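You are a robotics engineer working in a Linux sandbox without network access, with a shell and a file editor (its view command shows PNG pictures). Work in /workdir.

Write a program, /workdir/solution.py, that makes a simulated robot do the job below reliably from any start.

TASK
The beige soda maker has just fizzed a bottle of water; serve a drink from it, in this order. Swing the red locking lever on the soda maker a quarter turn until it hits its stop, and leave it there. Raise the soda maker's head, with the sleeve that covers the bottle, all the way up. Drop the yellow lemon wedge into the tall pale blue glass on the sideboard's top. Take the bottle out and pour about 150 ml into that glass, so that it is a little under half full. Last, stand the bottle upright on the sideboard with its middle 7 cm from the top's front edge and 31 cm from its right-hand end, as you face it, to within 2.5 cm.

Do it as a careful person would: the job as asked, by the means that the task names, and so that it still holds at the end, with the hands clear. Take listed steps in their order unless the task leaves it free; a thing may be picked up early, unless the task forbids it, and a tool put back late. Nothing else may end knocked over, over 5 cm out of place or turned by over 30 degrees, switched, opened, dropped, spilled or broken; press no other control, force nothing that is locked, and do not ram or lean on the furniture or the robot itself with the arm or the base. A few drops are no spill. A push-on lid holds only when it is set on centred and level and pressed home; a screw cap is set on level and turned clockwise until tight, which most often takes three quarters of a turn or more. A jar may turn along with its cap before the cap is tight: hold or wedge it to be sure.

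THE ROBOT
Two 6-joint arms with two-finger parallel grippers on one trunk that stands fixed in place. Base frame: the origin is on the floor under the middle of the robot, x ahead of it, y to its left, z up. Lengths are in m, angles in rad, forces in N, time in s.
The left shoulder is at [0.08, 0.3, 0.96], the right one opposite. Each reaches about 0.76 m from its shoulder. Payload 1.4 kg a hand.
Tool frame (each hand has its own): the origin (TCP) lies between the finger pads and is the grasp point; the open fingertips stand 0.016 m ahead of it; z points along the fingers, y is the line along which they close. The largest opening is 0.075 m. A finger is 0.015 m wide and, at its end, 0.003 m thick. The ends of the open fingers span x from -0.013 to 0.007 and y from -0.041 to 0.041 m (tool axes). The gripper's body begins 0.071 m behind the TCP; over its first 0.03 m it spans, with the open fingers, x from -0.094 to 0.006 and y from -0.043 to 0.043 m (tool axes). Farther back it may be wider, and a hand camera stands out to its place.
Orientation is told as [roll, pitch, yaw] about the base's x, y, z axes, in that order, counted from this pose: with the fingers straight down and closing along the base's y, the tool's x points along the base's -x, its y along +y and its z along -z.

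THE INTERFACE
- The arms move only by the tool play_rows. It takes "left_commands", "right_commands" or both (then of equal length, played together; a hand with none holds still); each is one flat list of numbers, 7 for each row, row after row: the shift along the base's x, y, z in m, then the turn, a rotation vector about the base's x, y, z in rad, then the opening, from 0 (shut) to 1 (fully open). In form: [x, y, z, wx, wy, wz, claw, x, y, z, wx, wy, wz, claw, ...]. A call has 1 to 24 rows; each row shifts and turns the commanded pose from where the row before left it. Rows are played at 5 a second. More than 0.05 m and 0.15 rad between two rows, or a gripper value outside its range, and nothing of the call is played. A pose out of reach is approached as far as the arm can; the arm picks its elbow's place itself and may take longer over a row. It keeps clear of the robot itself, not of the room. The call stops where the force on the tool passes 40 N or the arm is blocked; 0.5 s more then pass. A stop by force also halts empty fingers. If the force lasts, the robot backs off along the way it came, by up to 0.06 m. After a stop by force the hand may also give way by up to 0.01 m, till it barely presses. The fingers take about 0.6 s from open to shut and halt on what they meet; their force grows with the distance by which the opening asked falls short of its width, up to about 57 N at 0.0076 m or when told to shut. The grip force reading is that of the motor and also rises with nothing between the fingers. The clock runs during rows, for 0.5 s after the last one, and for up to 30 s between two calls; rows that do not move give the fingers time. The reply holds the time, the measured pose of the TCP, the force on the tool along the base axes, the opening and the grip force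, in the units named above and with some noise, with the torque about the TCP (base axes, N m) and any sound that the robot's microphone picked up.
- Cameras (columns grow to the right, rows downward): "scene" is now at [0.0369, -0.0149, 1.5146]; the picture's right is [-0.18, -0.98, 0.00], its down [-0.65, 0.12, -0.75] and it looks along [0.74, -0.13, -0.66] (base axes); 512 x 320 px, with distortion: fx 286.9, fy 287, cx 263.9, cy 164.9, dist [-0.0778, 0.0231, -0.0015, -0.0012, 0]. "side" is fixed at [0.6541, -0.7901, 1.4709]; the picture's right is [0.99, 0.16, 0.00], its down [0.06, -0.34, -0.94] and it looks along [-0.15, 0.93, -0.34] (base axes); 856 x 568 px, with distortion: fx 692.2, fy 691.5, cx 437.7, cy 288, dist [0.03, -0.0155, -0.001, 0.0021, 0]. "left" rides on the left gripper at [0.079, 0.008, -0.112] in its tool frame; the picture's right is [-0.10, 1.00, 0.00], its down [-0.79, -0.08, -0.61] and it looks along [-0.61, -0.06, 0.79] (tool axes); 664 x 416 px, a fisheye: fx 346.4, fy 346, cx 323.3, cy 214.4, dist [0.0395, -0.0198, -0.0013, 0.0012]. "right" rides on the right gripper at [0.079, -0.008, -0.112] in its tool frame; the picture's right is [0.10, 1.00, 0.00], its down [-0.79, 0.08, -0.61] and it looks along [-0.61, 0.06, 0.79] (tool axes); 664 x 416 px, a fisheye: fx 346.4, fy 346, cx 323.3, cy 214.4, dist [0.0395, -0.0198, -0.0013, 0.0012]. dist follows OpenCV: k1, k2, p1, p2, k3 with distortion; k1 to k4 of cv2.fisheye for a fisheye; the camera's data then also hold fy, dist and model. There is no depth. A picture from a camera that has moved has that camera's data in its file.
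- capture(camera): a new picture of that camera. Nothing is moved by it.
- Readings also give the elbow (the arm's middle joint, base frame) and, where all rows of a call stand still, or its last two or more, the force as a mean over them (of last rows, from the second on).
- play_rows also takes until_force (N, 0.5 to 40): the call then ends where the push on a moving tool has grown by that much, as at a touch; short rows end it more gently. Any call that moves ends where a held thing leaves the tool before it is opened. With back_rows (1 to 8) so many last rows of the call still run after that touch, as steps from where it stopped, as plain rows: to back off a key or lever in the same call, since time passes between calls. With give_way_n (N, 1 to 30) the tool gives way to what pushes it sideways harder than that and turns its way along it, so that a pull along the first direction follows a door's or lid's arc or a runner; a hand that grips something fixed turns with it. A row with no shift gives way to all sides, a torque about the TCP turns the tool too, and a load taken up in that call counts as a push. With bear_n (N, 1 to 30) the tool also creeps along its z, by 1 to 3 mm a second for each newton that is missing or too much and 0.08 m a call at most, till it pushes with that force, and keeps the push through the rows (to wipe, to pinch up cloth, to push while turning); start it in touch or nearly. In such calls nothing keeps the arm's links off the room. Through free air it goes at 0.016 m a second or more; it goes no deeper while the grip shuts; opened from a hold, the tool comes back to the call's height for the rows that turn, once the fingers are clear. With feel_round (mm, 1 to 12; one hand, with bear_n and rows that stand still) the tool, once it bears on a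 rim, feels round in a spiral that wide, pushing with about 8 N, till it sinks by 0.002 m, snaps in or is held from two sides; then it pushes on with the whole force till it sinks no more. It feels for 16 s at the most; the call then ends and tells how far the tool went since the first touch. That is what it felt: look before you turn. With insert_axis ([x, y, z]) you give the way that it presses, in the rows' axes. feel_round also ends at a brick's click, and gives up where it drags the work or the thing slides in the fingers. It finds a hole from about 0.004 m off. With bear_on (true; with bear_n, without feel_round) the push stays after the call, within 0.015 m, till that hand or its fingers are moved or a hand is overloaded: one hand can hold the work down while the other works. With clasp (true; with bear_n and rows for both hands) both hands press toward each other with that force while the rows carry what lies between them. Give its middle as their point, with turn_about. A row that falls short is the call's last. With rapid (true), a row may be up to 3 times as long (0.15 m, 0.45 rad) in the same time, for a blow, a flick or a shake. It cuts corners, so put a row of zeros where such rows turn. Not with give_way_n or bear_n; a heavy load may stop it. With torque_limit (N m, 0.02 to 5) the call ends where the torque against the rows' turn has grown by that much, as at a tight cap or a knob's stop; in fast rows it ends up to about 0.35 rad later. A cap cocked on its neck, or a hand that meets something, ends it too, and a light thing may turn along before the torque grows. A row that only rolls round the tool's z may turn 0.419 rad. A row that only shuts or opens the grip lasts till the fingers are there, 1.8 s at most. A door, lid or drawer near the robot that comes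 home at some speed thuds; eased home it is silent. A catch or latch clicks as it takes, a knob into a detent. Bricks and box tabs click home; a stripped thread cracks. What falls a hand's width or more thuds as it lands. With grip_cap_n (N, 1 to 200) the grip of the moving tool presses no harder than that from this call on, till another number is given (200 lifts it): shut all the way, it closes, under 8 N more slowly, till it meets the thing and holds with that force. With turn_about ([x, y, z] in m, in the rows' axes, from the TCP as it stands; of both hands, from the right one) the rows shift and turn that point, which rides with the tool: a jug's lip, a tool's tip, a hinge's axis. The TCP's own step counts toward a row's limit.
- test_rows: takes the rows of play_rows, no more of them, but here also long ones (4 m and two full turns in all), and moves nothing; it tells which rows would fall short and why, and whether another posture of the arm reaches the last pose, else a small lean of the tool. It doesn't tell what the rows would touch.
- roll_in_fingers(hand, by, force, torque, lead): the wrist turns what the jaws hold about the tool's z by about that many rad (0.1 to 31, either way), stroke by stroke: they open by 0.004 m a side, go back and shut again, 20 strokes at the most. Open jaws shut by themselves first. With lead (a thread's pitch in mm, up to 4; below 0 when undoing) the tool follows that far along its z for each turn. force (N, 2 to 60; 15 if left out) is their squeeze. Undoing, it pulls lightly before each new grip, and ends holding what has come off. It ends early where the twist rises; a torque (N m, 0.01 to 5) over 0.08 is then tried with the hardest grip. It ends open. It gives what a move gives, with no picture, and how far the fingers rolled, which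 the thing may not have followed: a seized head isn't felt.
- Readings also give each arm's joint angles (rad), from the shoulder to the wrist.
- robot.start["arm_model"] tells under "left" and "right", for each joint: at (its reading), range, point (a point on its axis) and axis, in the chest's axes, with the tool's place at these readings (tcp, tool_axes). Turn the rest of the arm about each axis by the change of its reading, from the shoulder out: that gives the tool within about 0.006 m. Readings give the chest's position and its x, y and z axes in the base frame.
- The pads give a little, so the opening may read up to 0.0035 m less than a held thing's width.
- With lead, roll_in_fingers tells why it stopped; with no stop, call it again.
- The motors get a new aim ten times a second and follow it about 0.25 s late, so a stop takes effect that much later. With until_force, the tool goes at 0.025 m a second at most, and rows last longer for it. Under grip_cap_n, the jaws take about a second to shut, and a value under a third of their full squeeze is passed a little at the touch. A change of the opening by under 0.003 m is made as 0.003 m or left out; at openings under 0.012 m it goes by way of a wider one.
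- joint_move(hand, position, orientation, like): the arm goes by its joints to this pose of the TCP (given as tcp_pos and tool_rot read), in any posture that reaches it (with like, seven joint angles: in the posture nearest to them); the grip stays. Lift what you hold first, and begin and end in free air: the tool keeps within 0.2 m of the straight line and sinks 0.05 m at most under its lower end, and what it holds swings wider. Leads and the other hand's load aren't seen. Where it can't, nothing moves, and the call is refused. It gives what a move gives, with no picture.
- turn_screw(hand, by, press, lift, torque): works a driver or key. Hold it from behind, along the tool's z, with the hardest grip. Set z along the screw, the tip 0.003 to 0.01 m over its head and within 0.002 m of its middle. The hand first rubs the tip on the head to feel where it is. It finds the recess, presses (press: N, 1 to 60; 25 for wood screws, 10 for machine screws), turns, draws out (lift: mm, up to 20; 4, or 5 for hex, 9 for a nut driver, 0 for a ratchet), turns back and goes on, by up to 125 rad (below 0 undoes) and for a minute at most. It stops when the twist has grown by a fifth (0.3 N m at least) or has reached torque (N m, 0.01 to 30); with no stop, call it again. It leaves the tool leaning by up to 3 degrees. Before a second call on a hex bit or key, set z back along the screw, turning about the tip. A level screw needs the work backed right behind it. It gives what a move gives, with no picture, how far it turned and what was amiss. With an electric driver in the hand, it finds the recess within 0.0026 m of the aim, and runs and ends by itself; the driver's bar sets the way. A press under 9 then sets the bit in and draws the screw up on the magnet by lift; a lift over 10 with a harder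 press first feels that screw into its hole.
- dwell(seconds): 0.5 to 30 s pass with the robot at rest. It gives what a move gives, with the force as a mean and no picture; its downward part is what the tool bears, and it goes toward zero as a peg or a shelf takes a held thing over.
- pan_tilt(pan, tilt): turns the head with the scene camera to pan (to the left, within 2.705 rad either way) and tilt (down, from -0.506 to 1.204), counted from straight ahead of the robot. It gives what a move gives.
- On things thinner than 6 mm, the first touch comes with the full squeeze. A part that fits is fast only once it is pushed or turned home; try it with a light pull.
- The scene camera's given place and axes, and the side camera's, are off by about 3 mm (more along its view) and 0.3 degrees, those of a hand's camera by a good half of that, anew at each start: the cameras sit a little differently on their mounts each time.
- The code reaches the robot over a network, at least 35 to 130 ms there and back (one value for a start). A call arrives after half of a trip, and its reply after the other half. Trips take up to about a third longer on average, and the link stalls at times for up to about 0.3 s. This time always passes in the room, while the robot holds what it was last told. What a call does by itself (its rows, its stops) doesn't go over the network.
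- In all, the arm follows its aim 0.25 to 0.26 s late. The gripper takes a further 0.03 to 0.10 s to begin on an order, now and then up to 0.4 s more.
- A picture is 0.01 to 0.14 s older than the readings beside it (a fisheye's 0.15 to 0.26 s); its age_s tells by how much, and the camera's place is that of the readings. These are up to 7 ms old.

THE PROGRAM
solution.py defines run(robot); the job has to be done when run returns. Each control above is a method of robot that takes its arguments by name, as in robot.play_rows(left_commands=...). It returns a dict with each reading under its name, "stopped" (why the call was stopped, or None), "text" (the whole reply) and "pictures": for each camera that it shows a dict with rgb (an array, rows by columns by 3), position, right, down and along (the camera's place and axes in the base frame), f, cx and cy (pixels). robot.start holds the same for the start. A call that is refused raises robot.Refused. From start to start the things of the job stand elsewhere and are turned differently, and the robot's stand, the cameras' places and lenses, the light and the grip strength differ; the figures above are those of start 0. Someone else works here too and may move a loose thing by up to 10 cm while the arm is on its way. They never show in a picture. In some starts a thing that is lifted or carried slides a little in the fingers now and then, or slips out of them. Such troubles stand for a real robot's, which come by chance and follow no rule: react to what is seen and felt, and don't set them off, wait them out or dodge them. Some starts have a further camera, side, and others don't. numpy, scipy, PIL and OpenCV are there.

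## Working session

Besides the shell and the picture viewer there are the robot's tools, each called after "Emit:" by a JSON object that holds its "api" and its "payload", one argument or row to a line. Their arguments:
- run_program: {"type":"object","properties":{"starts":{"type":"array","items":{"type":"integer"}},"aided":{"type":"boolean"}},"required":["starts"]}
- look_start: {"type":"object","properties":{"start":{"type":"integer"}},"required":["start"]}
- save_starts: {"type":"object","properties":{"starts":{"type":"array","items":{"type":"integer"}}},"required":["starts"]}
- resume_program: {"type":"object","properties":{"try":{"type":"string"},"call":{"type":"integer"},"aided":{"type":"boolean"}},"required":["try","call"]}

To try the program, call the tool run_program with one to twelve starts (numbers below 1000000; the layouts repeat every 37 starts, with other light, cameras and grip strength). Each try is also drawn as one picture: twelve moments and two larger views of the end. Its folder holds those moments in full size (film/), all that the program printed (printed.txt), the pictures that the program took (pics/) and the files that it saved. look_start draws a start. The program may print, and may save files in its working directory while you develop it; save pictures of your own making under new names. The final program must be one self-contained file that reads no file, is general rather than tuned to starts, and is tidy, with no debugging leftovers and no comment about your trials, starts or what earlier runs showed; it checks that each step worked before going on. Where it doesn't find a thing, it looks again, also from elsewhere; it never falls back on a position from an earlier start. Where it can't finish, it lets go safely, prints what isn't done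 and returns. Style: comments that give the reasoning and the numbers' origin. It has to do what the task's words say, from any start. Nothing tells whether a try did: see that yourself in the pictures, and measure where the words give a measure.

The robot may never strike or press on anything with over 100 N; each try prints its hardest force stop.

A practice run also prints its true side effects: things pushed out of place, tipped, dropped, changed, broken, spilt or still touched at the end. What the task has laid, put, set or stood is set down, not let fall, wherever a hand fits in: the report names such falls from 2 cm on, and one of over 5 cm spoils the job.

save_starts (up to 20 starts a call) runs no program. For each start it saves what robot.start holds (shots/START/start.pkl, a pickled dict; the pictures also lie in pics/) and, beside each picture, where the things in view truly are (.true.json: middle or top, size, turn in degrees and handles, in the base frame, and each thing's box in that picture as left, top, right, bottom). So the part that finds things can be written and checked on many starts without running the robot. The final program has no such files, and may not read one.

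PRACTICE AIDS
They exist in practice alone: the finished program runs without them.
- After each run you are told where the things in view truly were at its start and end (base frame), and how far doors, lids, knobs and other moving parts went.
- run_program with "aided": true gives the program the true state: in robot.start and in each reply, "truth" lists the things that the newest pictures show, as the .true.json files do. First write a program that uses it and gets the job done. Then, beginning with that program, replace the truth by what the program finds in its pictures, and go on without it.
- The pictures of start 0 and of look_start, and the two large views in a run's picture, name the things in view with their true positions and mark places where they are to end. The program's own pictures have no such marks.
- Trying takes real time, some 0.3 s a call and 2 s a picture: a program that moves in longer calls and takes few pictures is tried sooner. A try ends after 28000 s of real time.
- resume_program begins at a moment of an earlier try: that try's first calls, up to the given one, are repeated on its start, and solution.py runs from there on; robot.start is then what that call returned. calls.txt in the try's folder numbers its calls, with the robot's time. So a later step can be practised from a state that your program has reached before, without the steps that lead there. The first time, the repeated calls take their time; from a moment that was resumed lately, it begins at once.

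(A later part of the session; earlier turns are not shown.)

```bash
cd /workdir; cat src/20_vision.py src/25_things.py
```

```text
# ---------------------------------------------------------------- pictures

class View:
    """A picture with its camera. hidden marks pixels that show the robot itself."""

    def __init__(self, camera):
        self.rgb, self.f = camera["rgb"], camera["f"]
        self.eye = np.asarray(camera["position"], float)
        self.axes = np.array([camera["right"], camera["down"], camera["along"]], float)
        self.focal = np.array([self.f, camera.get("fy", self.f)])
        self.centre = np.array([camera["cx"], camera["cy"]])
        self.fisheye = camera.get("model") == "fisheye"
        self.k = np.r_[camera.get("dist", []), np.zeros(5)]
        self.height, self.width = self.rgb.shape[:2]
        self.hidden = np.zeros((self.height, self.width), np.uint8)
        # Logarithms make the light's strength and cast drop out of all differences.
        # The channels are brightness, red against blue, and green against the two.
        r, g, b = np.moveaxis(np.log(self.rgb.astype(np.float32) + 12), 2, 0)
        self.tones = cv2.GaussianBlur(np.dstack([(r + g + b) / 3, 2 * (r - b), 2 * g - r - b]), (0, 0), 0.7)
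        self._edges = None

    def _bend(self, a, b):
        k1, k2, p1, p2, k3 = self.k[:5]
        rr = a * a + b * b
        return (1 + rr * (k1 + rr * (k2 + rr * k3)), 2 * p1 * a * b + p2 * (rr + 2 * a * a),
                p1 * (rr + 2 * b * b) + 2 * p2 * a * b)

    def _swell(self, angle):
        return np.polyval([*self.k[3::-1], 1], angle * angle)

    def pixel(self, P):
        x, y, z = np.moveaxis((np.asarray(P) - self.eye) @ self.axes.T, -1, 0)
        if self.fisheye:
            r = np.hypot(x, y) + 1e-12
            angle = np.minimum(np.arctan2(r, z), 1.6)
            u, v = np.array([x, y]) / r * angle * self._swell(angle)
        else:
            z = np.maximum(z, 0.4 * np.hypot(x, y) + 1e-6)  # the lens model holds only near the picture
            scale, du, dv = self._bend(x / z, y / z)
            u, v = x / z * scale + du, y / z * scale + dv
        return np.stack([u, v], -1) * self.focal + self.centre

    def ray(self, pixels):
        u, v = np.moveaxis((np.asarray(pixels, float) - self.centre) / self.focal, -1, 0)
        if self.fisheye:
            angle = r = np.hypot(u, v) + 1e-12
            for _ in range(10):
                angle = r / self._swell(angle)
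            d = [u / r * np.sin(angle), v / r * np.sin(angle), np.cos(angle)]
        else:
            a, b = u, v
            for _ in range(20):
                scale, du, dv = self._bend(a, b)
                a, b = (u - du) / scale, (v - dv) / scale
            d = [a, b, np.ones_like(a)]
        return unit(np.stack(d, -1) @ self.axes)

    def on_level(self, pixels, z):
        d = self.ray(pixels)
        return self.eye + d * (z - self.eye[2]) / d[..., 2:]

    def correct(self, shift, twist):
        """Move the camera to where it was found to be."""
        self.eye, self.axes = self.eye + shift, self.axes @ twist.T

    def sample(self, pixels, image=None):
        q = np.asarray(pixels, np.float32)
        return cv2.remap(self.tones if image is None else image, q[..., 0], q[..., 1], cv2.INTER_LINEAR,
                         borderMode=cv2.BORDER_REPLICATE)

    def shows(self, pixels, margin=3):
        u, v = np.moveaxis(np.round(pixels).astype(int), -1, 0)
        inside = (u >= margin) & (u < self.width - margin) & (v >= margin) & (v < self.height - margin)
        return inside & (self.hidden[np.clip(v, 0, self.height - 1), np.clip(u, 0, self.width - 1)] == 0)

    def rim(self, solid):
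        """Indices of the corners on a convex solid's outline."""
        d = solid - self.eye
        w = unit(unit(d).mean(0))
        u = unit(np.cross(w, [0.01, 0.02, 1.0]))
        flat = np.stack([d @ u, d @ np.cross(w, u)], 1) / np.maximum(d @ w, 1e-3)[:, None]
        return ConvexHull(flat, qhull_options="QJ").vertices

    def cover(self, solid, grow=0):
        """Mask of the pixels that a convex solid covers."""
        corners = solid[self.rim(solid)]
        loop = np.linspace(corners, np.roll(corners, -1, 0), 8, endpoint=False, axis=1).reshape(-1, 3)
        mask = np.zeros_like(self.hidden)
        cv2.fillPoly(mask, [np.round(self.pixel(loop)).astype(np.int32)], 1)
        return cv2.dilate(mask, np.ones((2 * grow + 1,) * 2, np.uint8))

    def edges(self):
        """Twelve maps, one per direction, of how clear an edge across that direction is (0 to 1)."""
        if self._edges is None:
            soft = cv2.GaussianBlur(self.tones, (0, 0), 0.8)
            gx, gy = cv2.Sobel(soft, -1, 1, 0) / 8, cv2.Sobel(soft, -1, 0, 1) / 8
            size = [np.linalg.norm(gx * np.float32(np.cos(t)) + gy * np.float32(np.sin(t)), axis=2)
                    for t in np.arange(12) * np.pi / 12]
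            lead = [np.maximum(size[k] - 1.5 * size[k - 6], 0) * (self.hidden == 0) for k in range(12)]
            self._edges = np.array([cv2.GaussianBlur(e / (e + 0.03), (0, 0), 1.2) for e in lead])
        return self._edges

    def blobs(self, mask, least):
        """The pixels (u, v) of each patch of the mask, largest first."""
        count, labels, stats, _ = cv2.connectedComponentsWithStats((mask & (self.hidden == 0)).astype(np.uint8))
        order = sorted((k for k in range(1, count) if stats[k, 4] >= least), key=lambda k: -stats[k, 4])
        return [np.argwhere(labels == k)[:, ::-1] for k in order]


# ---------------------------------------------------------------- fitting shapes to a picture's edges
# A shape is a function from a few numbers (place, turn, ...) to named convex solids. Those whose
# name begins with "clear" hide nothing.

def rounded_box(a, b, z, corner=0.0, edge=0.0):
    """Corners of a box over the ranges a, b, z; corner rounds its upright edges, edge its level ones."""
    steps = [(edge - edge * np.cos(t), edge - edge * np.sin(t)) for t in (deg([0, 45, 90]) if edge else [0])]
    middles = [(a[1] - corner, b[1] - corner), (a[0] + corner, b[1] - corner),
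               (a[0] + corner, b[0] + corner), (a[1] - corner, b[0] + corner)]
    return np.array([[ma + (corner - inset) * np.cos(t), mb + (corner - inset) * np.sin(t), level]
                     for rise, inset in steps for level in (z[0] + rise, z[1] - rise)
                     for k, (ma, mb) in enumerate(middles)
                     for t in deg(90 * k + np.linspace(0, 90, 5 if corner else 1))])


def lathe(*profile):
    """Corners of a round solid from (radius, height) pairs."""
    t = np.arange(32) * np.pi / 16
    return np.concatenate([np.stack([r * np.cos(t), r * np.sin(t), z + 0 * t], 1) for r, z in profile])


def behind(solid, eye, P):
    """Which points the solid hides from the eye. It counts 1.5 mm smaller, so as not to hide its own skin."""
    planes = ConvexHull(solid).equations
    near, far = (Q @ planes[:, :3].T + planes[:, 3] + 0.0015 for Q in (eye, P))
    t = near / (near - far + 1e-12)
    enters, leaves = np.where((near > 0) & (far < 0), t, 0).max(1), np.where((near < 0) & (far > 0), t, 1).min(1)
    return (enters < leaves) & ~((near > 0) & (far > 0)).any(1)


class Outline:
    """Points along the visible outlines of solids, which can be followed as the solids move."""

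    def __init__(self, view, solids, spacing):
        self.view, rows, first = view, [], 0
        for k, solid in enumerate(solids.values()):
            i = view.rim(solid)
            j, d = np.roll(i, -1), solid - view.eye
            length = np.linalg.norm(unit(d[j]) - unit(d[i]), axis=1) * view.f
            ends = np.r_[0, np.cumsum(length)]
            s = np.arange(spacing / 2, ends[-1], spacing)
            e = np.searchsorted(ends, s) - 1
            t, far = (s - ends[e]) / length[e], np.linalg.norm(d, axis=1)
            t = t * far[i[e]] / (t * far[i[e]] + (1 - t) * far[j[e]])
            rows.append([i[e] + first, j[e] + first, t, np.full(len(t), k)])
            first += len(solid)
        self.i, self.j, self.t, part = (np.concatenate(column) for column in zip(*rows))
        P = self.points(solids)
        keep = view.shows(view.pixel(P)) & ((P - view.eye) @ view.axes[2] > 0.02)
        for k, (name, solid) in enumerate(solids.items()):
            if not name.startswith("clear"):
                others = keep & (part != k)
                keep[others] = ~behind(solid, view.eye, P[others])
        self.i, self.j, self.t = self.i[keep], self.j[keep], self.t[keep]
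        self.names = np.array(list(solids))[part[keep]]
        self.pixels = view.pixel(P[keep])
        self.tangents = unit(view.pixel(self.points(solids, 1e-3)) - self.pixels)
        self.normals = self.tangents @ [[0, 1], [-1, 0]]
        self.kinds = np.round(np.arctan2(self.normals[:, 1], self.normals[:, 0]) * 12 / np.pi).astype(int) % 12

    def points(self, solids, further=0.0):
        V = np.concatenate(list(solids.values()))
        return V[self.i] + (self.t[:, None] + further) * (V[self.j] - V[self.i])

    def slopes(self, shape, x, spread):
        """The points' pixels at x, and how far they move for one spread of each number."""
        at = [self.view.pixel(self.points(shape(x + 0.01 * dx))) for dx in np.vstack([0 * spread, np.diag(spread)])]
        return at[0], 100 * (np.stack(at[1:], 2) - at[0][..., None])

    def steps(self, reach):
        """Along each point's normal: the offsets of the picture's edges, and their clearness (0 to 1)."""
        s = np.arange(-reach - 1, reach + 1.01, 0.5)
        across = self.pixels[:, None] + s[:, None] * self.normals[:, None]
        tones = np.mean([self.view.sample(across + a * self.tangents[:, None]) for a in (-1.5, 0, 1.5)], 0)
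        g = np.linalg.norm(tones[:, 2:] - tones[:, :-2], axis=2)
        a, b, c = g[:, :-2], g[:, 1:-1], g[:, 2:]
        offsets = s[2:-2] + 0.25 * np.clip((c - a) / np.maximum(2 * b - a - c, 1e-6), -1, 1)
        return offsets, np.where((b >= a) & (b > c), b * b / (b * b + 0.04 ** 2), 0)


class Fit:
    """The numbers x found, how well each outline point lies on an edge (0 to 1), and x's uncertainty."""

    def __init__(self, x, hits=np.zeros(0), names=np.zeros(0, str), error=None):
        self.x, self.hits, self.names, self.error = x, hits, names, error
        self.score = float(hits.mean()) if len(hits) else 0.0

    def part(self, name):
        hits = self.hits[np.char.startswith(self.names, name)]
        return float(hits.mean()) if len(hits) >= 4 else 0.0


def settle(view, shape, x, guess, spread, widths=(3.0, 1.8, 1.1), spacing=3.0):
    """Pull the outline onto the edges near it, in ever narrower bands (px); guess +- spread is the prior."""
    for width in widths:
        line = Outline(view, shape(x), spacing)
        if len(line.pixels) < 10:
            return Fit(x)
        A = np.einsum("ij,ijk->ik", line.normals, line.slopes(shape, x, spread)[1])
        offsets, clearness = line.steps(int(3 * width) + 2)
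        z = np.zeros(len(x))
        for _ in range(6):
            pull = clearness * np.exp(-0.5 * ((offsets - (A @ z)[:, None]) / width) ** 2)
            total = pull.sum(1)
            # Neighbouring points err alike, so four of them count as one.
            weight = total / (total + 0.25) / (4 * width ** 2)
            H = A.T @ (A * weight[:, None]) + np.eye(len(x))
            z = np.linalg.solve(H, A.T @ (weight * (pull * offsets).sum(1) / (total + 1e-9)) + (guess - x) / spread)
        x = x + z * spread
    return Fit(x, pull.max(1), line.names, np.sqrt(np.diag(np.linalg.inv(H))) * spread)


def seek(view, shape, guesses, spread, reach, tries=4):
    """Slide the outline of each guess over the picture by up to reach px, and settle it from the best places.

    The first guess is the likeliest, and the middle of the prior."""
    line = Outline(view, shape(guesses[0]), 7.0)
    if len(line.pixels) < 8:
        return Fit(guesses[0])
    pad = reach + 40
    maps = np.pad(view.edges(), ((0, 0), (pad, pad), (pad, pad)))
    places = []
    for x in guesses:
        q = view.pixel(line.points(shape(x)))
        cells = np.clip(np.round(q).astype(int), -39, [view.width + 38, view.height + 38]) + pad
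        match = sum(maps[k, v - reach:v + reach + 1:2, u - reach:u + reach + 1:2]
                    for k, (u, v) in zip(line.kinds, cells))
        for v, u in np.argwhere((match == maximum_filter(match, 5)) & (match > 0.8 * match.max())):
            places.append((match[v, u], x, q + [2 * u - reach, 2 * v - reach]))
    tried, fits = [], [Fit(guesses[0])]
    for _, x, q in sorted(places, key=lambda place: -place[0]):
        if len(tried) < tries and all(np.abs(q - other).mean() > 2.5 for other in tried):
            tried.append(q)
            for _ in range(2):
                pixels, A = line.slopes(shape, x, spread)
                A, miss = A.reshape(-1, len(x)) / 6, (q - pixels).ravel() / 6
                x = x + spread * np.linalg.solve(A.T @ A + np.eye(len(x)), A.T @ miss + (guesses[0] - x) / spread)
            fits.append(settle(view, shape, x, guesses[0], spread))
    return max(fits, key=lambda fit: fit.score)


def as_seen(solids, eye, x):
    """The solids as they appear if the camera is off by the shift x[:3] and the turn x[3:6]."""
    R = turn(x[3:6])
    return {name: eye + (solid - eye - x[:3]) @ R for name, solid in solids.items()}




def camera_error(view, solids, shift, twist):
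    """Fit how far the camera is off, which may be by about that shift and turn.

    Sliding the outline stands in for two of the turns. The third turn and the shifts are tried in ever finer steps."""
    spread, best = np.repeat([shift, twist], 3), Fit(np.zeros(6))
    steps = np.array([np.r_[shift * np.array(s[:3]), twist * s[3] * view.axes[2]]
                      for s in itertools.product((0, -1, 1), repeat=4)])
    for share in (1.3, 0.45):
        reach = int(2 * share * view.f * twist) + 8
        fit = seek(view, lambda x: as_seen(solids, view.eye, x), best.x + share * steps, spread, reach)
        best = max(best, fit, key=lambda fit: fit.score)
    return best
# ---------------------------------------------------------------- the things
# Their sizes were measured in calibrated pictures. Where they stand is always seen anew.

TOP = 0.86  # height of the sideboard's top
# The maker's frame: origin under the nozzle, a toward its back, b to its left, z from the floor.
PIVOT = np.array([0.050, -0.058, 1.185])  # the lever's shaft, at half height of its red flag
HEAD_TRAVEL = 0.135
TAB_UNDERSIDE = 1.1227
BASE_TOP = 0.874
MAKER_BODY = {
    "base": rounded_box((-0.0705, 0.160), (-0.065, 0.065), (TOP, BASE_TOP), 0.04, 0.003),
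    "column": rounded_box((0.0594, 0.1557), (-0.0502, 0.0502), (BASE_TOP, 1.30), 0.0285, 0.0065),
    "rail": rounded_box((0.0577, 0.0604), (-0.0113, 0.0113), (1.09, 1.2895))}
MAKER_HEAD = {
    "head": rounded_box((-0.0493, 0.0562), (-0.04, 0.04), (1.1124, 1.1553), 0.025, 0.0095),
    "tab": rounded_box((-0.0746, -0.0483), (-0.025, 0.025), (TAB_UNDERSIDE, 1.1326), 0.002, 0.002),
    "collar": lathe((0.0233, 1.1042), (0.0233, 1.1134))}
FLAG = rounded_box((-0.0038, 0.0038), (-0.0305, 0.018), (-0.012, 0.012), 0.002, 0.002)
LATCH_TOP, HEAD_UNDERSIDE = 1.168, 1.1124
# The bottle, from its foot up: body, cone and neck.
BOTTLE_R, NECK_R, SHOULDER_H, NECK_H, BOTTLE_H = 0.04, 0.0165, 0.1575, 0.213, 0.23
BOTTLE = {"clear bottle": lathe((BOTTLE_R, 0), (BOTTLE_R, SHOULDER_H), (NECK_R, NECK_H))}
GLASS_R, RIM, GLASS_FLOOR = 0.036, TOP + 0.13, TOP + 0.008
GLASS = {"clear glass": lathe((0.0317, TOP), (GLASS_R, RIM)),
         "clear glass, outer rim": lathe((GLASS_R, RIM - 3e-4), (GLASS_R, RIM)),
         "clear glass, inner rim": lathe((0.0337, RIM - 3e-4), (0.0337, RIM))}
LEMON = rounded_box((-0.021, 0.021), (-0.006, 0.006), (TOP, TOP + 0.014), 0.0055)
LEMON_Z = TOP + 0.007
SLAB, TOP_DEPTH = 0.02, 0.5  # the thickness of the sideboard's top, and from its front edge to the wall


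def moved(solids, place):
    return {name: place + solid for name, solid in solids.items()}


def glass_inside(z):
    """The glass's inner radius at that height."""
    return np.interp(z, [GLASS_FLOOR, RIM], [0.0287, 0.0335])


def glass_holds(z):
    """The ml in the glass with the water at that height: a cone's frustum, less 5 ml for the wedge."""
    r0, r = glass_inside(GLASS_FLOOR), glass_inside(z)
    return 1e6 * np.pi / 3 * (z - GLASS_FLOOR) * (r0 * r0 + r0 * r + r * r) - 5


def tilt_that_leaves(ml):
    """The bottle's tilt at which so much lies under its lip, summed over slices of its inside."""
    z, x = np.arange(0.004, BOTTLE_H, 0.001)[:, None], np.arange(-BOTTLE_R, BOTTLE_R, 0.0005)
    lip = NECK_R - 0.0025
    r = np.interp(z, [SHOULDER_H, NECK_H], [BOTTLE_R - 0.001, lip])
    cells = np.sqrt(np.maximum(r * r - x * x, 0))  # twice this in m, by 1 by 0.5 mm, is this in ml
    tilts = deg(np.arange(100, 39, -1.0))
    return np.interp(ml, [cells[(z - BOTTLE_H) * np.cos(t) < (x - lip) * np.sin(t)].sum() for t in tilts], tilts)


class Frame:
    """Where a thing stands and which way it faces."""

    def __init__(self, x, y, yaw=0.0):
        self.origin, self.yaw = np.array([x, y, 0.0]), yaw

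    def place(self, local):
        return self.origin + np.asarray(local) @ about(2, self.yaw).T

    def local(self, point):
        return (np.asarray(point) - self.origin) @ about(2, self.yaw)


class Maker(Frame):
    def __init__(self, x, y, yaw, lever=0.0, lift=0.0):
        super().__init__(x, y, yaw)
        self.lever, self.lift = lever, lift

    def solids(self, bottle=True):
        parts = {**MAKER_BODY, **moved(MAKER_HEAD, self.lift * UP), "flag": PIVOT + FLAG @ about(2, self.lever).T,
                 **(moved(BOTTLE, BASE_TOP * UP) if bottle else {})}
        return {name: self.place(solid) for name, solid in parts.items()}

    def changed(self, **numbers):
        x, y, _ = self.origin
        return Maker(**{"x": x, "y": y, "yaw": self.yaw, "lever": self.lever, "lift": self.lift, **numbers})

    def body_blocks(self):
        return [block(self.place([0.045, 0, 0]), self.yaw, 0.115, 0.065, TOP, BASE_TOP, 0.04),
                block(self.place([0.107, 0, 0]), self.yaw, 0.05, 0.05, TOP, 1.30, 0.028),
                block(self.place([0.075, -0.055, 0]), self.yaw, 0.032, 0.014, 1.14, 1.153)]  # the lever's bracket

    def head_blocks(self):
        """Head, collar, fizz button, nozzle and, last, the tab."""
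        z = self.lift
        return [block(self.place([0.003, 0, 0]), self.yaw, 0.053, 0.04, 1.119 + z, 1.148 + z, 0.025),
                block(self.place([0.003, 0, 0]), self.yaw, 0.048, 0.035, HEAD_UNDERSIDE + z, 1.156 + z, 0.02),
                post(self.origin, 0.0233, 1.104 + z, 1.12 + z),
                post(self.place([0.005, 0, 0]), 0.022, 1.15 + z, 1.164 + z),
                post(self.origin, 0.003, 0.976 + z, 1.11 + z),
                block(self.place([-0.06, 0, 0]), self.yaw, 0.015, 0.025, TAB_UNDERSIDE + z, 1.133 + z)]

    def lever_blocks(self):
        """The red flag and the steel latch under it."""
        yaw = self.yaw + self.lever
        pivot, left = self.place(PIVOT), heading(yaw + np.pi / 2)
        return [block(pivot - 0.006 * left, yaw, 0.004, 0.0245, 1.173, 1.197),
                block(pivot + 0.017 * left, yaw, 0.005, 0.023, 1.156, LATCH_TOP)]


def bottle_blocks(foot):
    z = foot[2]
    return [post(foot, BOTTLE_R, z, z + 0.172), post(foot, 0.034, z, z + 0.192), post(foot, 0.026, z, z + NECK_H),
            post(foot, NECK_R, z, z + BOTTLE_H)]
```

```bash
cd /workdir; cat src/40_finding.py src/50_workplace.py
```

```text
# ---------------------------------------------------------------- finding things

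HEAD_CAMERA_ERROR = np.repeat([0.003, deg(0.3)], 3)  # as the robot's description gives it
# Outlines that fit score 0.6 to 0.85; laid over something else they score under 0.55.
GOOD_FIT = 0.56


def edge_match(view, solids, parts=None):
    """How well the outline of the solids, or of some of them, lies on the picture's edges as it stands (0 to 1)."""
    line = Outline(view, solids, 3.0)
    u, v = np.round(line.pixels).astype(int).T
    match = view.edges()[line.kinds, v, u][np.isin(line.names, list(parts or solids))]
    return float(match.sum() / (len(match) + 8))


def is_red(view):
    """The flag's pixels. Wood has as much green as lies midway between its red and blue; the flag has far less."""
    return (view.tones[..., 2] < -0.4) & (view.tones[..., 1] > 1.2)


def is_yellow(view):
    """The lemon's pixels: they have far more green than wood has, and less blue."""
    return (view.tones[..., 2] > 0.38) & (view.tones[..., 1] > 1.5)


def find_maker(view):
    """The maker and the camera's error, or None. The red flag tells about where it is, the outline the rest."""
    guesses = []
    for blob in view.blobs(is_red(view), 10)[:5]:
        flag = view.on_level(blob.mean(0), PIVOT[2])
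        if np.hypot(*flag[:2]) < 1.2 and view.ray(blob.mean(0))[2] < 0:
            for yaw in np.arctan2(flag[1], flag[0]) + deg(np.arange(-80, 81, 8)):
                x = np.r_[(flag - about(2, yaw) @ (PIVOT + FLAG.mean(0)))[:2], yaw]
                guesses.append((edge_match(view, Maker(*x).solids()), np.r_[x, np.zeros(6)]))
    fits = [settle(view, lambda x: as_seen(Maker(*x[:3]).solids(), view.eye, x[3:]), guess, guess,
                   np.r_[0.02, 0.02, 0.15, HEAD_CAMERA_ERROR])
            for _, guess in sorted(guesses, key=lambda guess: -guess[0])[:3]]
    best = max(fits, key=lambda fit: fit.score, default=Fit(None))
    return (Maker(*best.x[:3]), best.x[3:]) if best.score > GOOD_FIT else None


def find_top(view, maker):
    """The top's front right corner, facing as the top does, or None. It lies where the wood's colour ends."""
    def tones_at(frame, a, b, z):
        pixels = view.pixel(frame.place(np.stack(np.broadcast_arrays(a[:, None], b, z), -1)))
        return view.sample(pixels)[..., 1], view.shows(pixels)

    def first_end(tones, seen):
        """Along the first axis: the index at which the wood ends in most columns, and the share of these."""
        wood, both = np.abs(tones - colour) < 0.55, seen[:-4] & seen[4:]
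        ends = (wood[:-4] & ~wood[4:] & both).sum(1) / (both.sum(1) + 15)
        near = np.nonzero((ends > 0.6 * ends.max()) & (np.abs(np.arange(len(ends)) - ends.argmax()) < 4))[0]
        return np.average(near, weights=ends[near]) + 2 if len(near) else 0, ends.max()

    tones, seen = tones_at(maker, np.arange(-0.17, -0.08, 0.01), np.arange(-0.15, 0.35, 0.01), TOP)
    if not seen.any():
        return None
    colour, step, fronts = np.median(tones[seen]), 0.003, []
    # The slab's front face is of the same wood, so that the colour ends at its lower edge.
    for turned in deg(np.arange(-30, 30.1, 1.0)):
        frame = Frame(*maker.origin[:2], maker.yaw + turned)
        k, share = first_end(*tones_at(frame, np.arange(-0.1, -0.5, -step), np.arange(-0.2, 0.6, 0.008), TOP - SLAB))
        fronts.append((share, turned, -0.1 - k * step))
    share, turned, front = np.transpose(fronts)
    weights = np.maximum(share - 0.8 * share.max(), 1e-9)
    frame = Frame(*maker.origin[:2], maker.yaw + np.average(turned, weights=weights))
    front = np.average(front, weights=weights)
    tones, seen = tones_at(frame, front + np.arange(0.03, 0.47, 0.004), np.arange(-0.08, -0.8, -step), TOP)
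    k, end_share = first_end(tones.T, seen.T)
    if min(share.max(), end_share) < 0.3:
        return None
    return Frame(*frame.place([front, -0.08 - k * step, 0])[:2], frame.yaw)


def find_glass(view, spots):
    """The glass's foot, sought at these spots, or None. It is bluer than whatever is seen on either side of it."""
    across = np.cross(UP, unit((spots - view.eye) * [1, 1, 0]))
    offsets = GLASS_R * np.array([-1.35, -0.55, 0, 0.55, 1.35])
    heights = TOP + np.arange(0.015, 0.13, 0.015)
    pixels = view.pixel(spots[:, None, None] + heights[:, None, None] * UP + offsets[:, None] * across[:, None, None])
    warmth = view.sample(pixels.reshape(len(spots), -1, 2))[..., 1].reshape(pixels.shape[:-1])
    step = np.clip(warmth[..., [0, 4]].min(-1) - warmth[..., 1:4].max(-1), -0.2, 0.3)
    bluer = (step * view.shows(pixels).all(-1)).mean(1)
    fits = [Fit(None)]
    while bluer.max() > 0.05 and len(fits) < 4:
        guess = spots[bluer.argmax(), :2]
        bluer[np.linalg.norm(spots[:, :2] - guess, axis=1) < 0.04] = 0
        fits.append(settle(view, lambda x: moved(GLASS, np.r_[x, 0]), guess, guess, np.full(2, 0.02), spacing=2.0))
    best = max(fits, key=lambda fit: fit.score)
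    return np.r_[best.x, 0] if best.score > GOOD_FIT else None


def find_lemon(view, may_lie_at):
    """The wedge as it lies on the top, or None: a yellow patch of its size, turned as the patch is drawn out."""
    def patch_of(frame):
        solid = frame.place(LEMON)
        m = cv2.moments(view.pixel(solid[view.rim(solid)]).astype(np.float32))
        return m["m00"], np.array([[m["m10"], m["m01"]], [m["mu20"] - m["mu02"], 2 * m["mu11"]]]) / m["m00"]

    for blob in view.blobs(is_yellow(view), 12):
        middle, spread = blob.mean(0), np.cov(blob.T)
        spot = view.on_level(middle, LEMON_Z)
        if view.ray(middle)[2] > -0.05 or not may_lie_at(spot):
            continue
        drawn_out = [spread[0, 0] - spread[1, 1], 2 * spread[0, 1]]
        frame = min((Frame(*spot[:2], yaw) for yaw in deg(np.arange(0, 180, 4))),
                    key=lambda frame: np.linalg.norm(patch_of(frame)[1][1] - drawn_out))
        area, (centre, _) = patch_of(frame)
        if 0.45 < len(blob) / area < 2.2:
            return Frame(*(2 * spot - view.on_level(centre, LEMON_Z))[:2], frame.yaw)
    return None


# The maker's moving parts: their solids, and the values that they may take.
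MOVING = {"lever": (["flag"], deg(np.arange(0, 91, 3))), "lift": (list(MAKER_HEAD), np.arange(0, 0.136, 0.003))}


def fit_moving(view, maker, name, shift, twist):
    """Fit the camera's error and, as a seventh number, the maker's lever or lift. It may not be as expected."""
    parts, values = MOVING[name]
    spread, fits = np.r_[np.repeat([shift, twist], 3) / 2, 3 * values[1]], []

    def shape(x):
        return as_seen(maker.changed(**{name: x[6]}).solids(), view.eye, x)

    for left_out in ([], parts):
        error = camera_error(view, {k: v for k, v in maker.solids().items() if k not in left_out}, shift, twist).x
        match = np.array([edge_match(view, shape(np.r_[error, value]), parts) for value in values])
        peaks = sorted(np.nonzero(match == maximum_filter(match, 3))[0], key=lambda k: -match[k])[:3]
        fits += [settle(view, shape, guess, guess, spread) for guess in (np.r_[error, values[k]] for k in peaks)]
        best = max(fits, key=lambda fit: fit.score + fit.part(parts[0]))
        if best.score > GOOD_FIT and abs(best.x[6] - getattr(maker, name)) < 2 * values[1]:
            break
    return best


def find_again(view, solids, foot, within):
    """The foot of a round thing that stood about there, or None."""
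    reach = int(within * view.f / np.linalg.norm(foot + 0.1 * UP - view.eye)) + 4
    steps = within / 2 * np.array(list(itertools.product((0, -1, 1), repeat=2)))
    fit = seek(view, lambda x: moved(solids, np.r_[x, foot[2]]), foot[:2] + steps, np.full(2, within), reach)
    return np.r_[fit.x, foot[2]] if fit.score > GOOD_FIT else None


def unrolled(view, axis, radii, heights):
    """The brightness on a round wall, by height and by angle from its point nearest the camera; those angles."""
    angles = deg(np.arange(-180, 180, 3))
    around = np.array([heading(azimuth(view.eye - axis) + angle) for angle in angles])
    pixels = view.pixel(axis * [1, 1, 0] + np.multiply.outer(radii + 0 * heights, around) + heights[:, None, None] * UP)
    return np.where(view.shows(pixels), view.sample(pixels)[..., 0], np.nan), np.abs(angles)


def bottle_holds(view, foot):
    """The ml in the standing bottle, or None. It looks some 9% brighter below the water's line than above it."""
    heights = foot[2] + np.arange(0.03, SHOULDER_H, 0.001)
    wall, angles = unrolled(view, foot, BOTTLE_R - 0.001, heights)
    step = np.nan_to_num(np.clip(wall[:-8] - wall[8:], -0.1, 0.1))[:, angles < deg(55)].mean(1)
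    peak = (step > 0.7 * step.max()) & (np.abs(np.arange(len(step)) - step.argmax()) < 10)
    if step.max() < 0.06:
        return None
    return 1e6 * np.pi * (BOTTLE_R - 0.001) ** 2 * (heights[4:-4][peak].mean() - foot[2] - 0.002)


def water_in(view, glass):
    """The ml in the glass, or None. The water's edge is a dark line on both walls, with brighter water under it.

    The wedge hides it below 0.035 m. Edges seen through the empty glass score under 0.02, water over 0.026."""
    heights = np.arange(TOP + 0.025, RIM - 0.02, 0.0005)
    wall, angles = unrolled(view, glass, glass_inside(heights), heights)
    wall = gaussian_filter(wall, (1.6, 1.5), mode=("nearest", "wrap"))
    under, at, over = wall[:-14], wall[7:-7], wall[14:]
    step = np.nan_to_num(np.clip(under - at, -0.04, 0.04))
    line = np.nan_to_num(np.clip(np.minimum(under, over) - at, -0.03, 0.03))
    far = line[:, angles > deg(115)].mean(1)  # seen through the water, the far line lies 1 to 3 mm lower
    score = (step + line)[:, angles < deg(55)].mean(1) + np.max([np.roll(far, k) for k in (2, 4, 6)], 0)
    score[heights[7:-7] < TOP + 0.035] = 0
    return glass_holds(heights[7:-7][score.argmax()]) if score.max() > 0.023 else None


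# ---------------------------------------------------------------- the workplace

# How far a hand's camera may be off (m, rad): in a new posture, and a short move after a fix.
FAR_OFF, NEARLY_RIGHT = (0.012, 0.05), (0.005, 0.02)


def backed(pose, by):
    return pose[0] - by * pose[1][:, 2], pose[1]


class Workplace:
    """What is known of the things, and the two arms that work on them."""

    def __init__(self, robot):
        self.robot, self.readings = robot, dict(robot.start)
        self.arms = [Arm(robot, self.readings, side) for side in SIDE]
        self.parked, self.tried, self.head_error = set(), [], np.zeros(6)
        self.maker = self.top = self.glass = None
        self.bottle = None   # its foot, while it stands
        self.fill = None     # the ml in the bottle
        self.poured = 0.0    # the ml in the glass

    # ------------------------------------------------------------ looking from the head

    def picture(self, camera="scene"):
        view = View(self.robot.capture(camera=camera)["pictures"][camera])
        if camera == "scene":
            view.correct(self.head_error[:3], turn(self.head_error[3:]))
        for arm in self.arms:
            arm.hide_in(view)
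        return view

    def look_for(self, name, finder):
        """What the finder makes of a picture; if need be with the arms away, the head turned, or from the side."""
        found = finder(self.picture())
        if found is None:
            self.park(*self.arms)
            found = finder(self.picture())
        pan, tilt = self.readings["head pan, tilt"]
        turns = 0
        for left, down in ((0.35, 0), (-0.35, 0), (0, 0.25), (0.8, 0), (-0.8, 0)):
            if found is None:
                self.robot.pan_tilt(pan=pan + left, tilt=min(tilt + down, 1.2))
                found, turns = finder(self.picture()), turns + 1
        if turns and self.maker:
            self.robot.pan_tilt(pan=pan, tilt=tilt)
        if found is None and "side" in self.robot.start["pictures"]:
            found = finder(self.picture("side"))
        if found is None:
            raise Trouble(f"{name} isn't to be seen")
        return found

    def survey(self):
        self.maker, self.head_error = self.look_for("the soda maker", find_maker)
        self.bottle = self.maker.place(BASE_TOP * UP)
        self.top = self.look_for("the sideboard's corner", lambda view: find_top(view, self.maker))
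        self.fill = self.look_for("the water in the bottle", lambda view: bottle_holds(view, self.bottle))
        self.locate_glass()

    def is_free(self, spots):
        """Which spots lie on the top, in front of or beside the maker, where a loose thing may be."""
        (a, b, _), (depth, along_top, _) = self.maker.local(spots).T, self.top.local(spots).T
        return (depth > 0) & (depth < TOP_DEPTH) & (along_top > 0) & (b < 0.5) & ((np.abs(b) > 0.07) | (a < -0.07))

    def locate_glass(self):
        steps = np.arange(0.03, 1.0, 0.008)
        spots = self.top.place([[a, b, 0] for a in steps[steps < TOP_DEPTH] for b in steps])
        a, b, _ = self.maker.local(spots).T
        spots = spots[self.is_free(spots) & ((b < 0) | (a < -0.09))]  # the water filter on the left is blue, too
        self.glass = None
        self.glass = self.look_for("the glass", lambda view: find_glass(view, spots))

    def locate_maker(self):
        """Pushes shuffle the maker by some millimetres, and the bottle in it."""
        inside = self.bottle is not None and self.bottle[2] > TOP + 0.005

        def finder(view):
            steps = np.array(list(itertools.product((0, -0.015, 0.015), (0,), (0, -0.1, 0.1))))
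            fit = seek(view, lambda x: self.maker.changed(x=x[0], y=x[1], yaw=x[2]).solids(inside),
                       np.r_[self.maker.origin[:2], self.maker.yaw] + steps, np.array([0.02, 0.02, 0.15]), 40)
            return fit.x if fit.score > GOOD_FIT and len(fit.hits) > 100 else None

        x, y, yaw = self.look_for("the soda maker", finder)
        self.maker = self.maker.changed(x=x, y=y, yaw=yaw)
        if inside:
            self.bottle = self.maker.place(BASE_TOP * UP)

    # ------------------------------------------------------------ moving

    def blocks(self, *without):
        """What the arms keep clear of. Until the glass is found, it may stand anywhere ahead."""
        maker, top, parts = self.maker, self.top, {}
        if maker:
            base, *body = maker.body_blocks()
            parts.update(base=[base], body=body, head=maker.head_blocks(), lever=maker.lever_blocks())
            # Other appliances stand to the maker's left, as far forward as it does.
            parts["others"] = [block(maker.place([0.22, 1.165, 0]), maker.yaw, 0.25, 1.0, 0, 1.3)]
        if top:
            parts["top"] = [block(top.place([0.5, 1.0, 0]), top.yaw, 0.5, 1.0, 0, TOP)]
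            parts["wall"] = [block(top.place([TOP_DEPTH + 0.5, 0, 0]), top.yaw, 0.5, 3.0, 0, 3.0)]
            far_left = top.local(maker.origin)[1] + 1.4
            parts["others"].append(block(top.place([0.6, far_left, 0]), top.yaw, 0.5, 1.0, 0, 1.3))
        if self.bottle is not None:
            parts["bottle"] = bottle_blocks(self.bottle)
        parts["glass"] = [block([2.3, 0], 0, 2.0, 3.0, 0, RIM - 0.03) if self.glass is None
                          else post(self.glass, GLASS_R + 0.004, TOP, RIM)]
        return [row for name, rows in parts.items() if name not in without for row in rows]

    def choose(self, plans, room, **options):
        """The best plan, or None. One that is much like a plan that was tried in vain costs more."""
        for old, plan in itertools.product(self.tried, plans):
            if plan.arm is old.arm:
                plan.cost += 0.3 * np.exp(-np.linalg.norm(plan.poses[0][1] - old.poses[0][1]) / 0.3)
        return best_plan(plans, room, **options)

    def travel(self, arm, pose, gap=None):
        """Take one hand to a pose in free air. The other waits aside, so that the two never meet."""
        self.park(*(other for other in self.arms if other is not arm))
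        self.go(arm, pose, gap)

    def go(self, arm, pose, gap=None):
        self.parked.discard(arm)
        way = find_way(arm, arm.meant(), pose, max(arm.gap(), gap or 0), self.blocks())
        if way is None:
            raise Trouble(f"the {arm.side} hand has no clear way")
        if gap is not None:
            arm.opening = gap / FULL_GAP
        if arm.push.any():
            arm.carry(thinned(arm.meant(), way))
        else:
            arm.follow(way, 0.2, rest=1)

    def park(self, *arms):
        """Draw these arms in above the things, and swing them out of the head's view."""
        for arm in arms:
            if arm not in self.parked:
                p, R = arm.meant()
                if p[2] < RIM - 0.05 and not arm.push.any():
                    arm.follow([(p + 0.06 * UP, R)], 0.2)
                ahead = bearing(arm.side, self.maker.origin) if self.maker else 0.0
                swing = np.clip(ahead + SIDE[arm.side] * deg(70), deg(-80), deg(80))
                height, pitch = (1.27, GRIP_PITCH) if arm.push.any() else (1.12, -0.3)
                self.go(arm, (mount(arm.side) * [1, 1, 0] + 0.36 * heading(swing) + height * UP, aim(swing, pitch)))
                self.parked.add(arm)

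    # ------------------------------------------------------------ looking from the hands

    def fix(self, arm, off=NEARLY_RIGHT, solids=None):
        """Correct the arm by a picture of the maker, or of other solids. Returns the picture, or None."""
        view = arm.look()
        inside = self.bottle is not None and self.bottle[2] > TOP + 0.005
        fit = camera_error(view, solids or self.maker.solids(inside), *off)
        if fit.score < GOOD_FIT or len(fit.hits) < 60:
            return None
        arm.learn(view, fit.x)
        return view

    def fix_by_glass(self, arm):
        """Correct the arm by the glass. A correction that is too large for the arm means that the glass was moved."""
        error, before = arm.error, arm.pose()[0]
        if not self.fix(arm, FAR_OFF, moved(GLASS, self.glass)) or np.linalg.norm(arm.pose()[0] - before) > 0.035:
            arm.error = error
            raise Trouble("the glass isn't where it was seen")

    def measure(self, arm, name, off=NEARLY_RIGHT):
        """Correct the arm, and read the maker's lever or lift. Returns the reading's uncertainty."""
        view = arm.look()
        fit = fit_moving(view, self.maker, name, *off)
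        if fit.score < GOOD_FIT or fit.part(MOVING[name][0][0]) < 0.35:
            raise Trouble(f"the maker's {name} can't be made out")
        arm.learn(view, fit.x)
        setattr(self.maker, name, float(np.clip(fit.x[6], 0, MOVING[name][1][-1])))
        return fit.error[6]

    def stand_off(self, plan):
        """Take the hand to where it points at the plan's first pose, and an error of 0.04 m does no harm."""
        poses = [backed(plan.poses[0], by) for by in (0.06, 0.08, 0.1, 0.12, 0.15)]
        gaps = np.minimum(plan.gaps(self.blocks(), poses), 0.04)
        self.tried.append(plan)
        self.travel(plan.arm, poses[gaps.argmax()], plan.gap)

    def close_in(self, plan):
        """Go on to the plan's first pose. The arm is corrected far off, and again 0.03 m short of it."""
        arm = plan.arm
        for off, by in ((FAR_OFF, 0.03), (NEARLY_RIGHT, 0.0)):
            if not self.fix(arm, off) and off is FAR_OFF:
                raise Trouble(f"the {arm.side} hand can't make out the maker")
            arm.follow([backed(plan.poses[0], by)], 0.07 if by else 0.04)
            arm.trim(0.003 if by else 0.0012)

    def back_off(self):
        """After trouble, take each hand that is at work out the way it came."""
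        for arm in self.arms:
            if arm not in self.parked and not arm.push.any():
                arm.start_afresh()
                pose = arm.pose()
                if clearance(arm.side, [pose], arm.balls(arm.gap()), self.blocks())[0] < 0.03:
                    arm.follow([backed(pose, 0.08)], 0.06)

    def persist(self, attempt, times):
        """Make attempts until one has seen that its step is done."""
        self.tried, reason = [], "it didn't hold"
        for _ in range(times):
            try:
                if attempt(self):
                    return
            except Trouble as trouble:
                reason = str(trouble)
                self.back_off()
        raise Trouble(reason)
```

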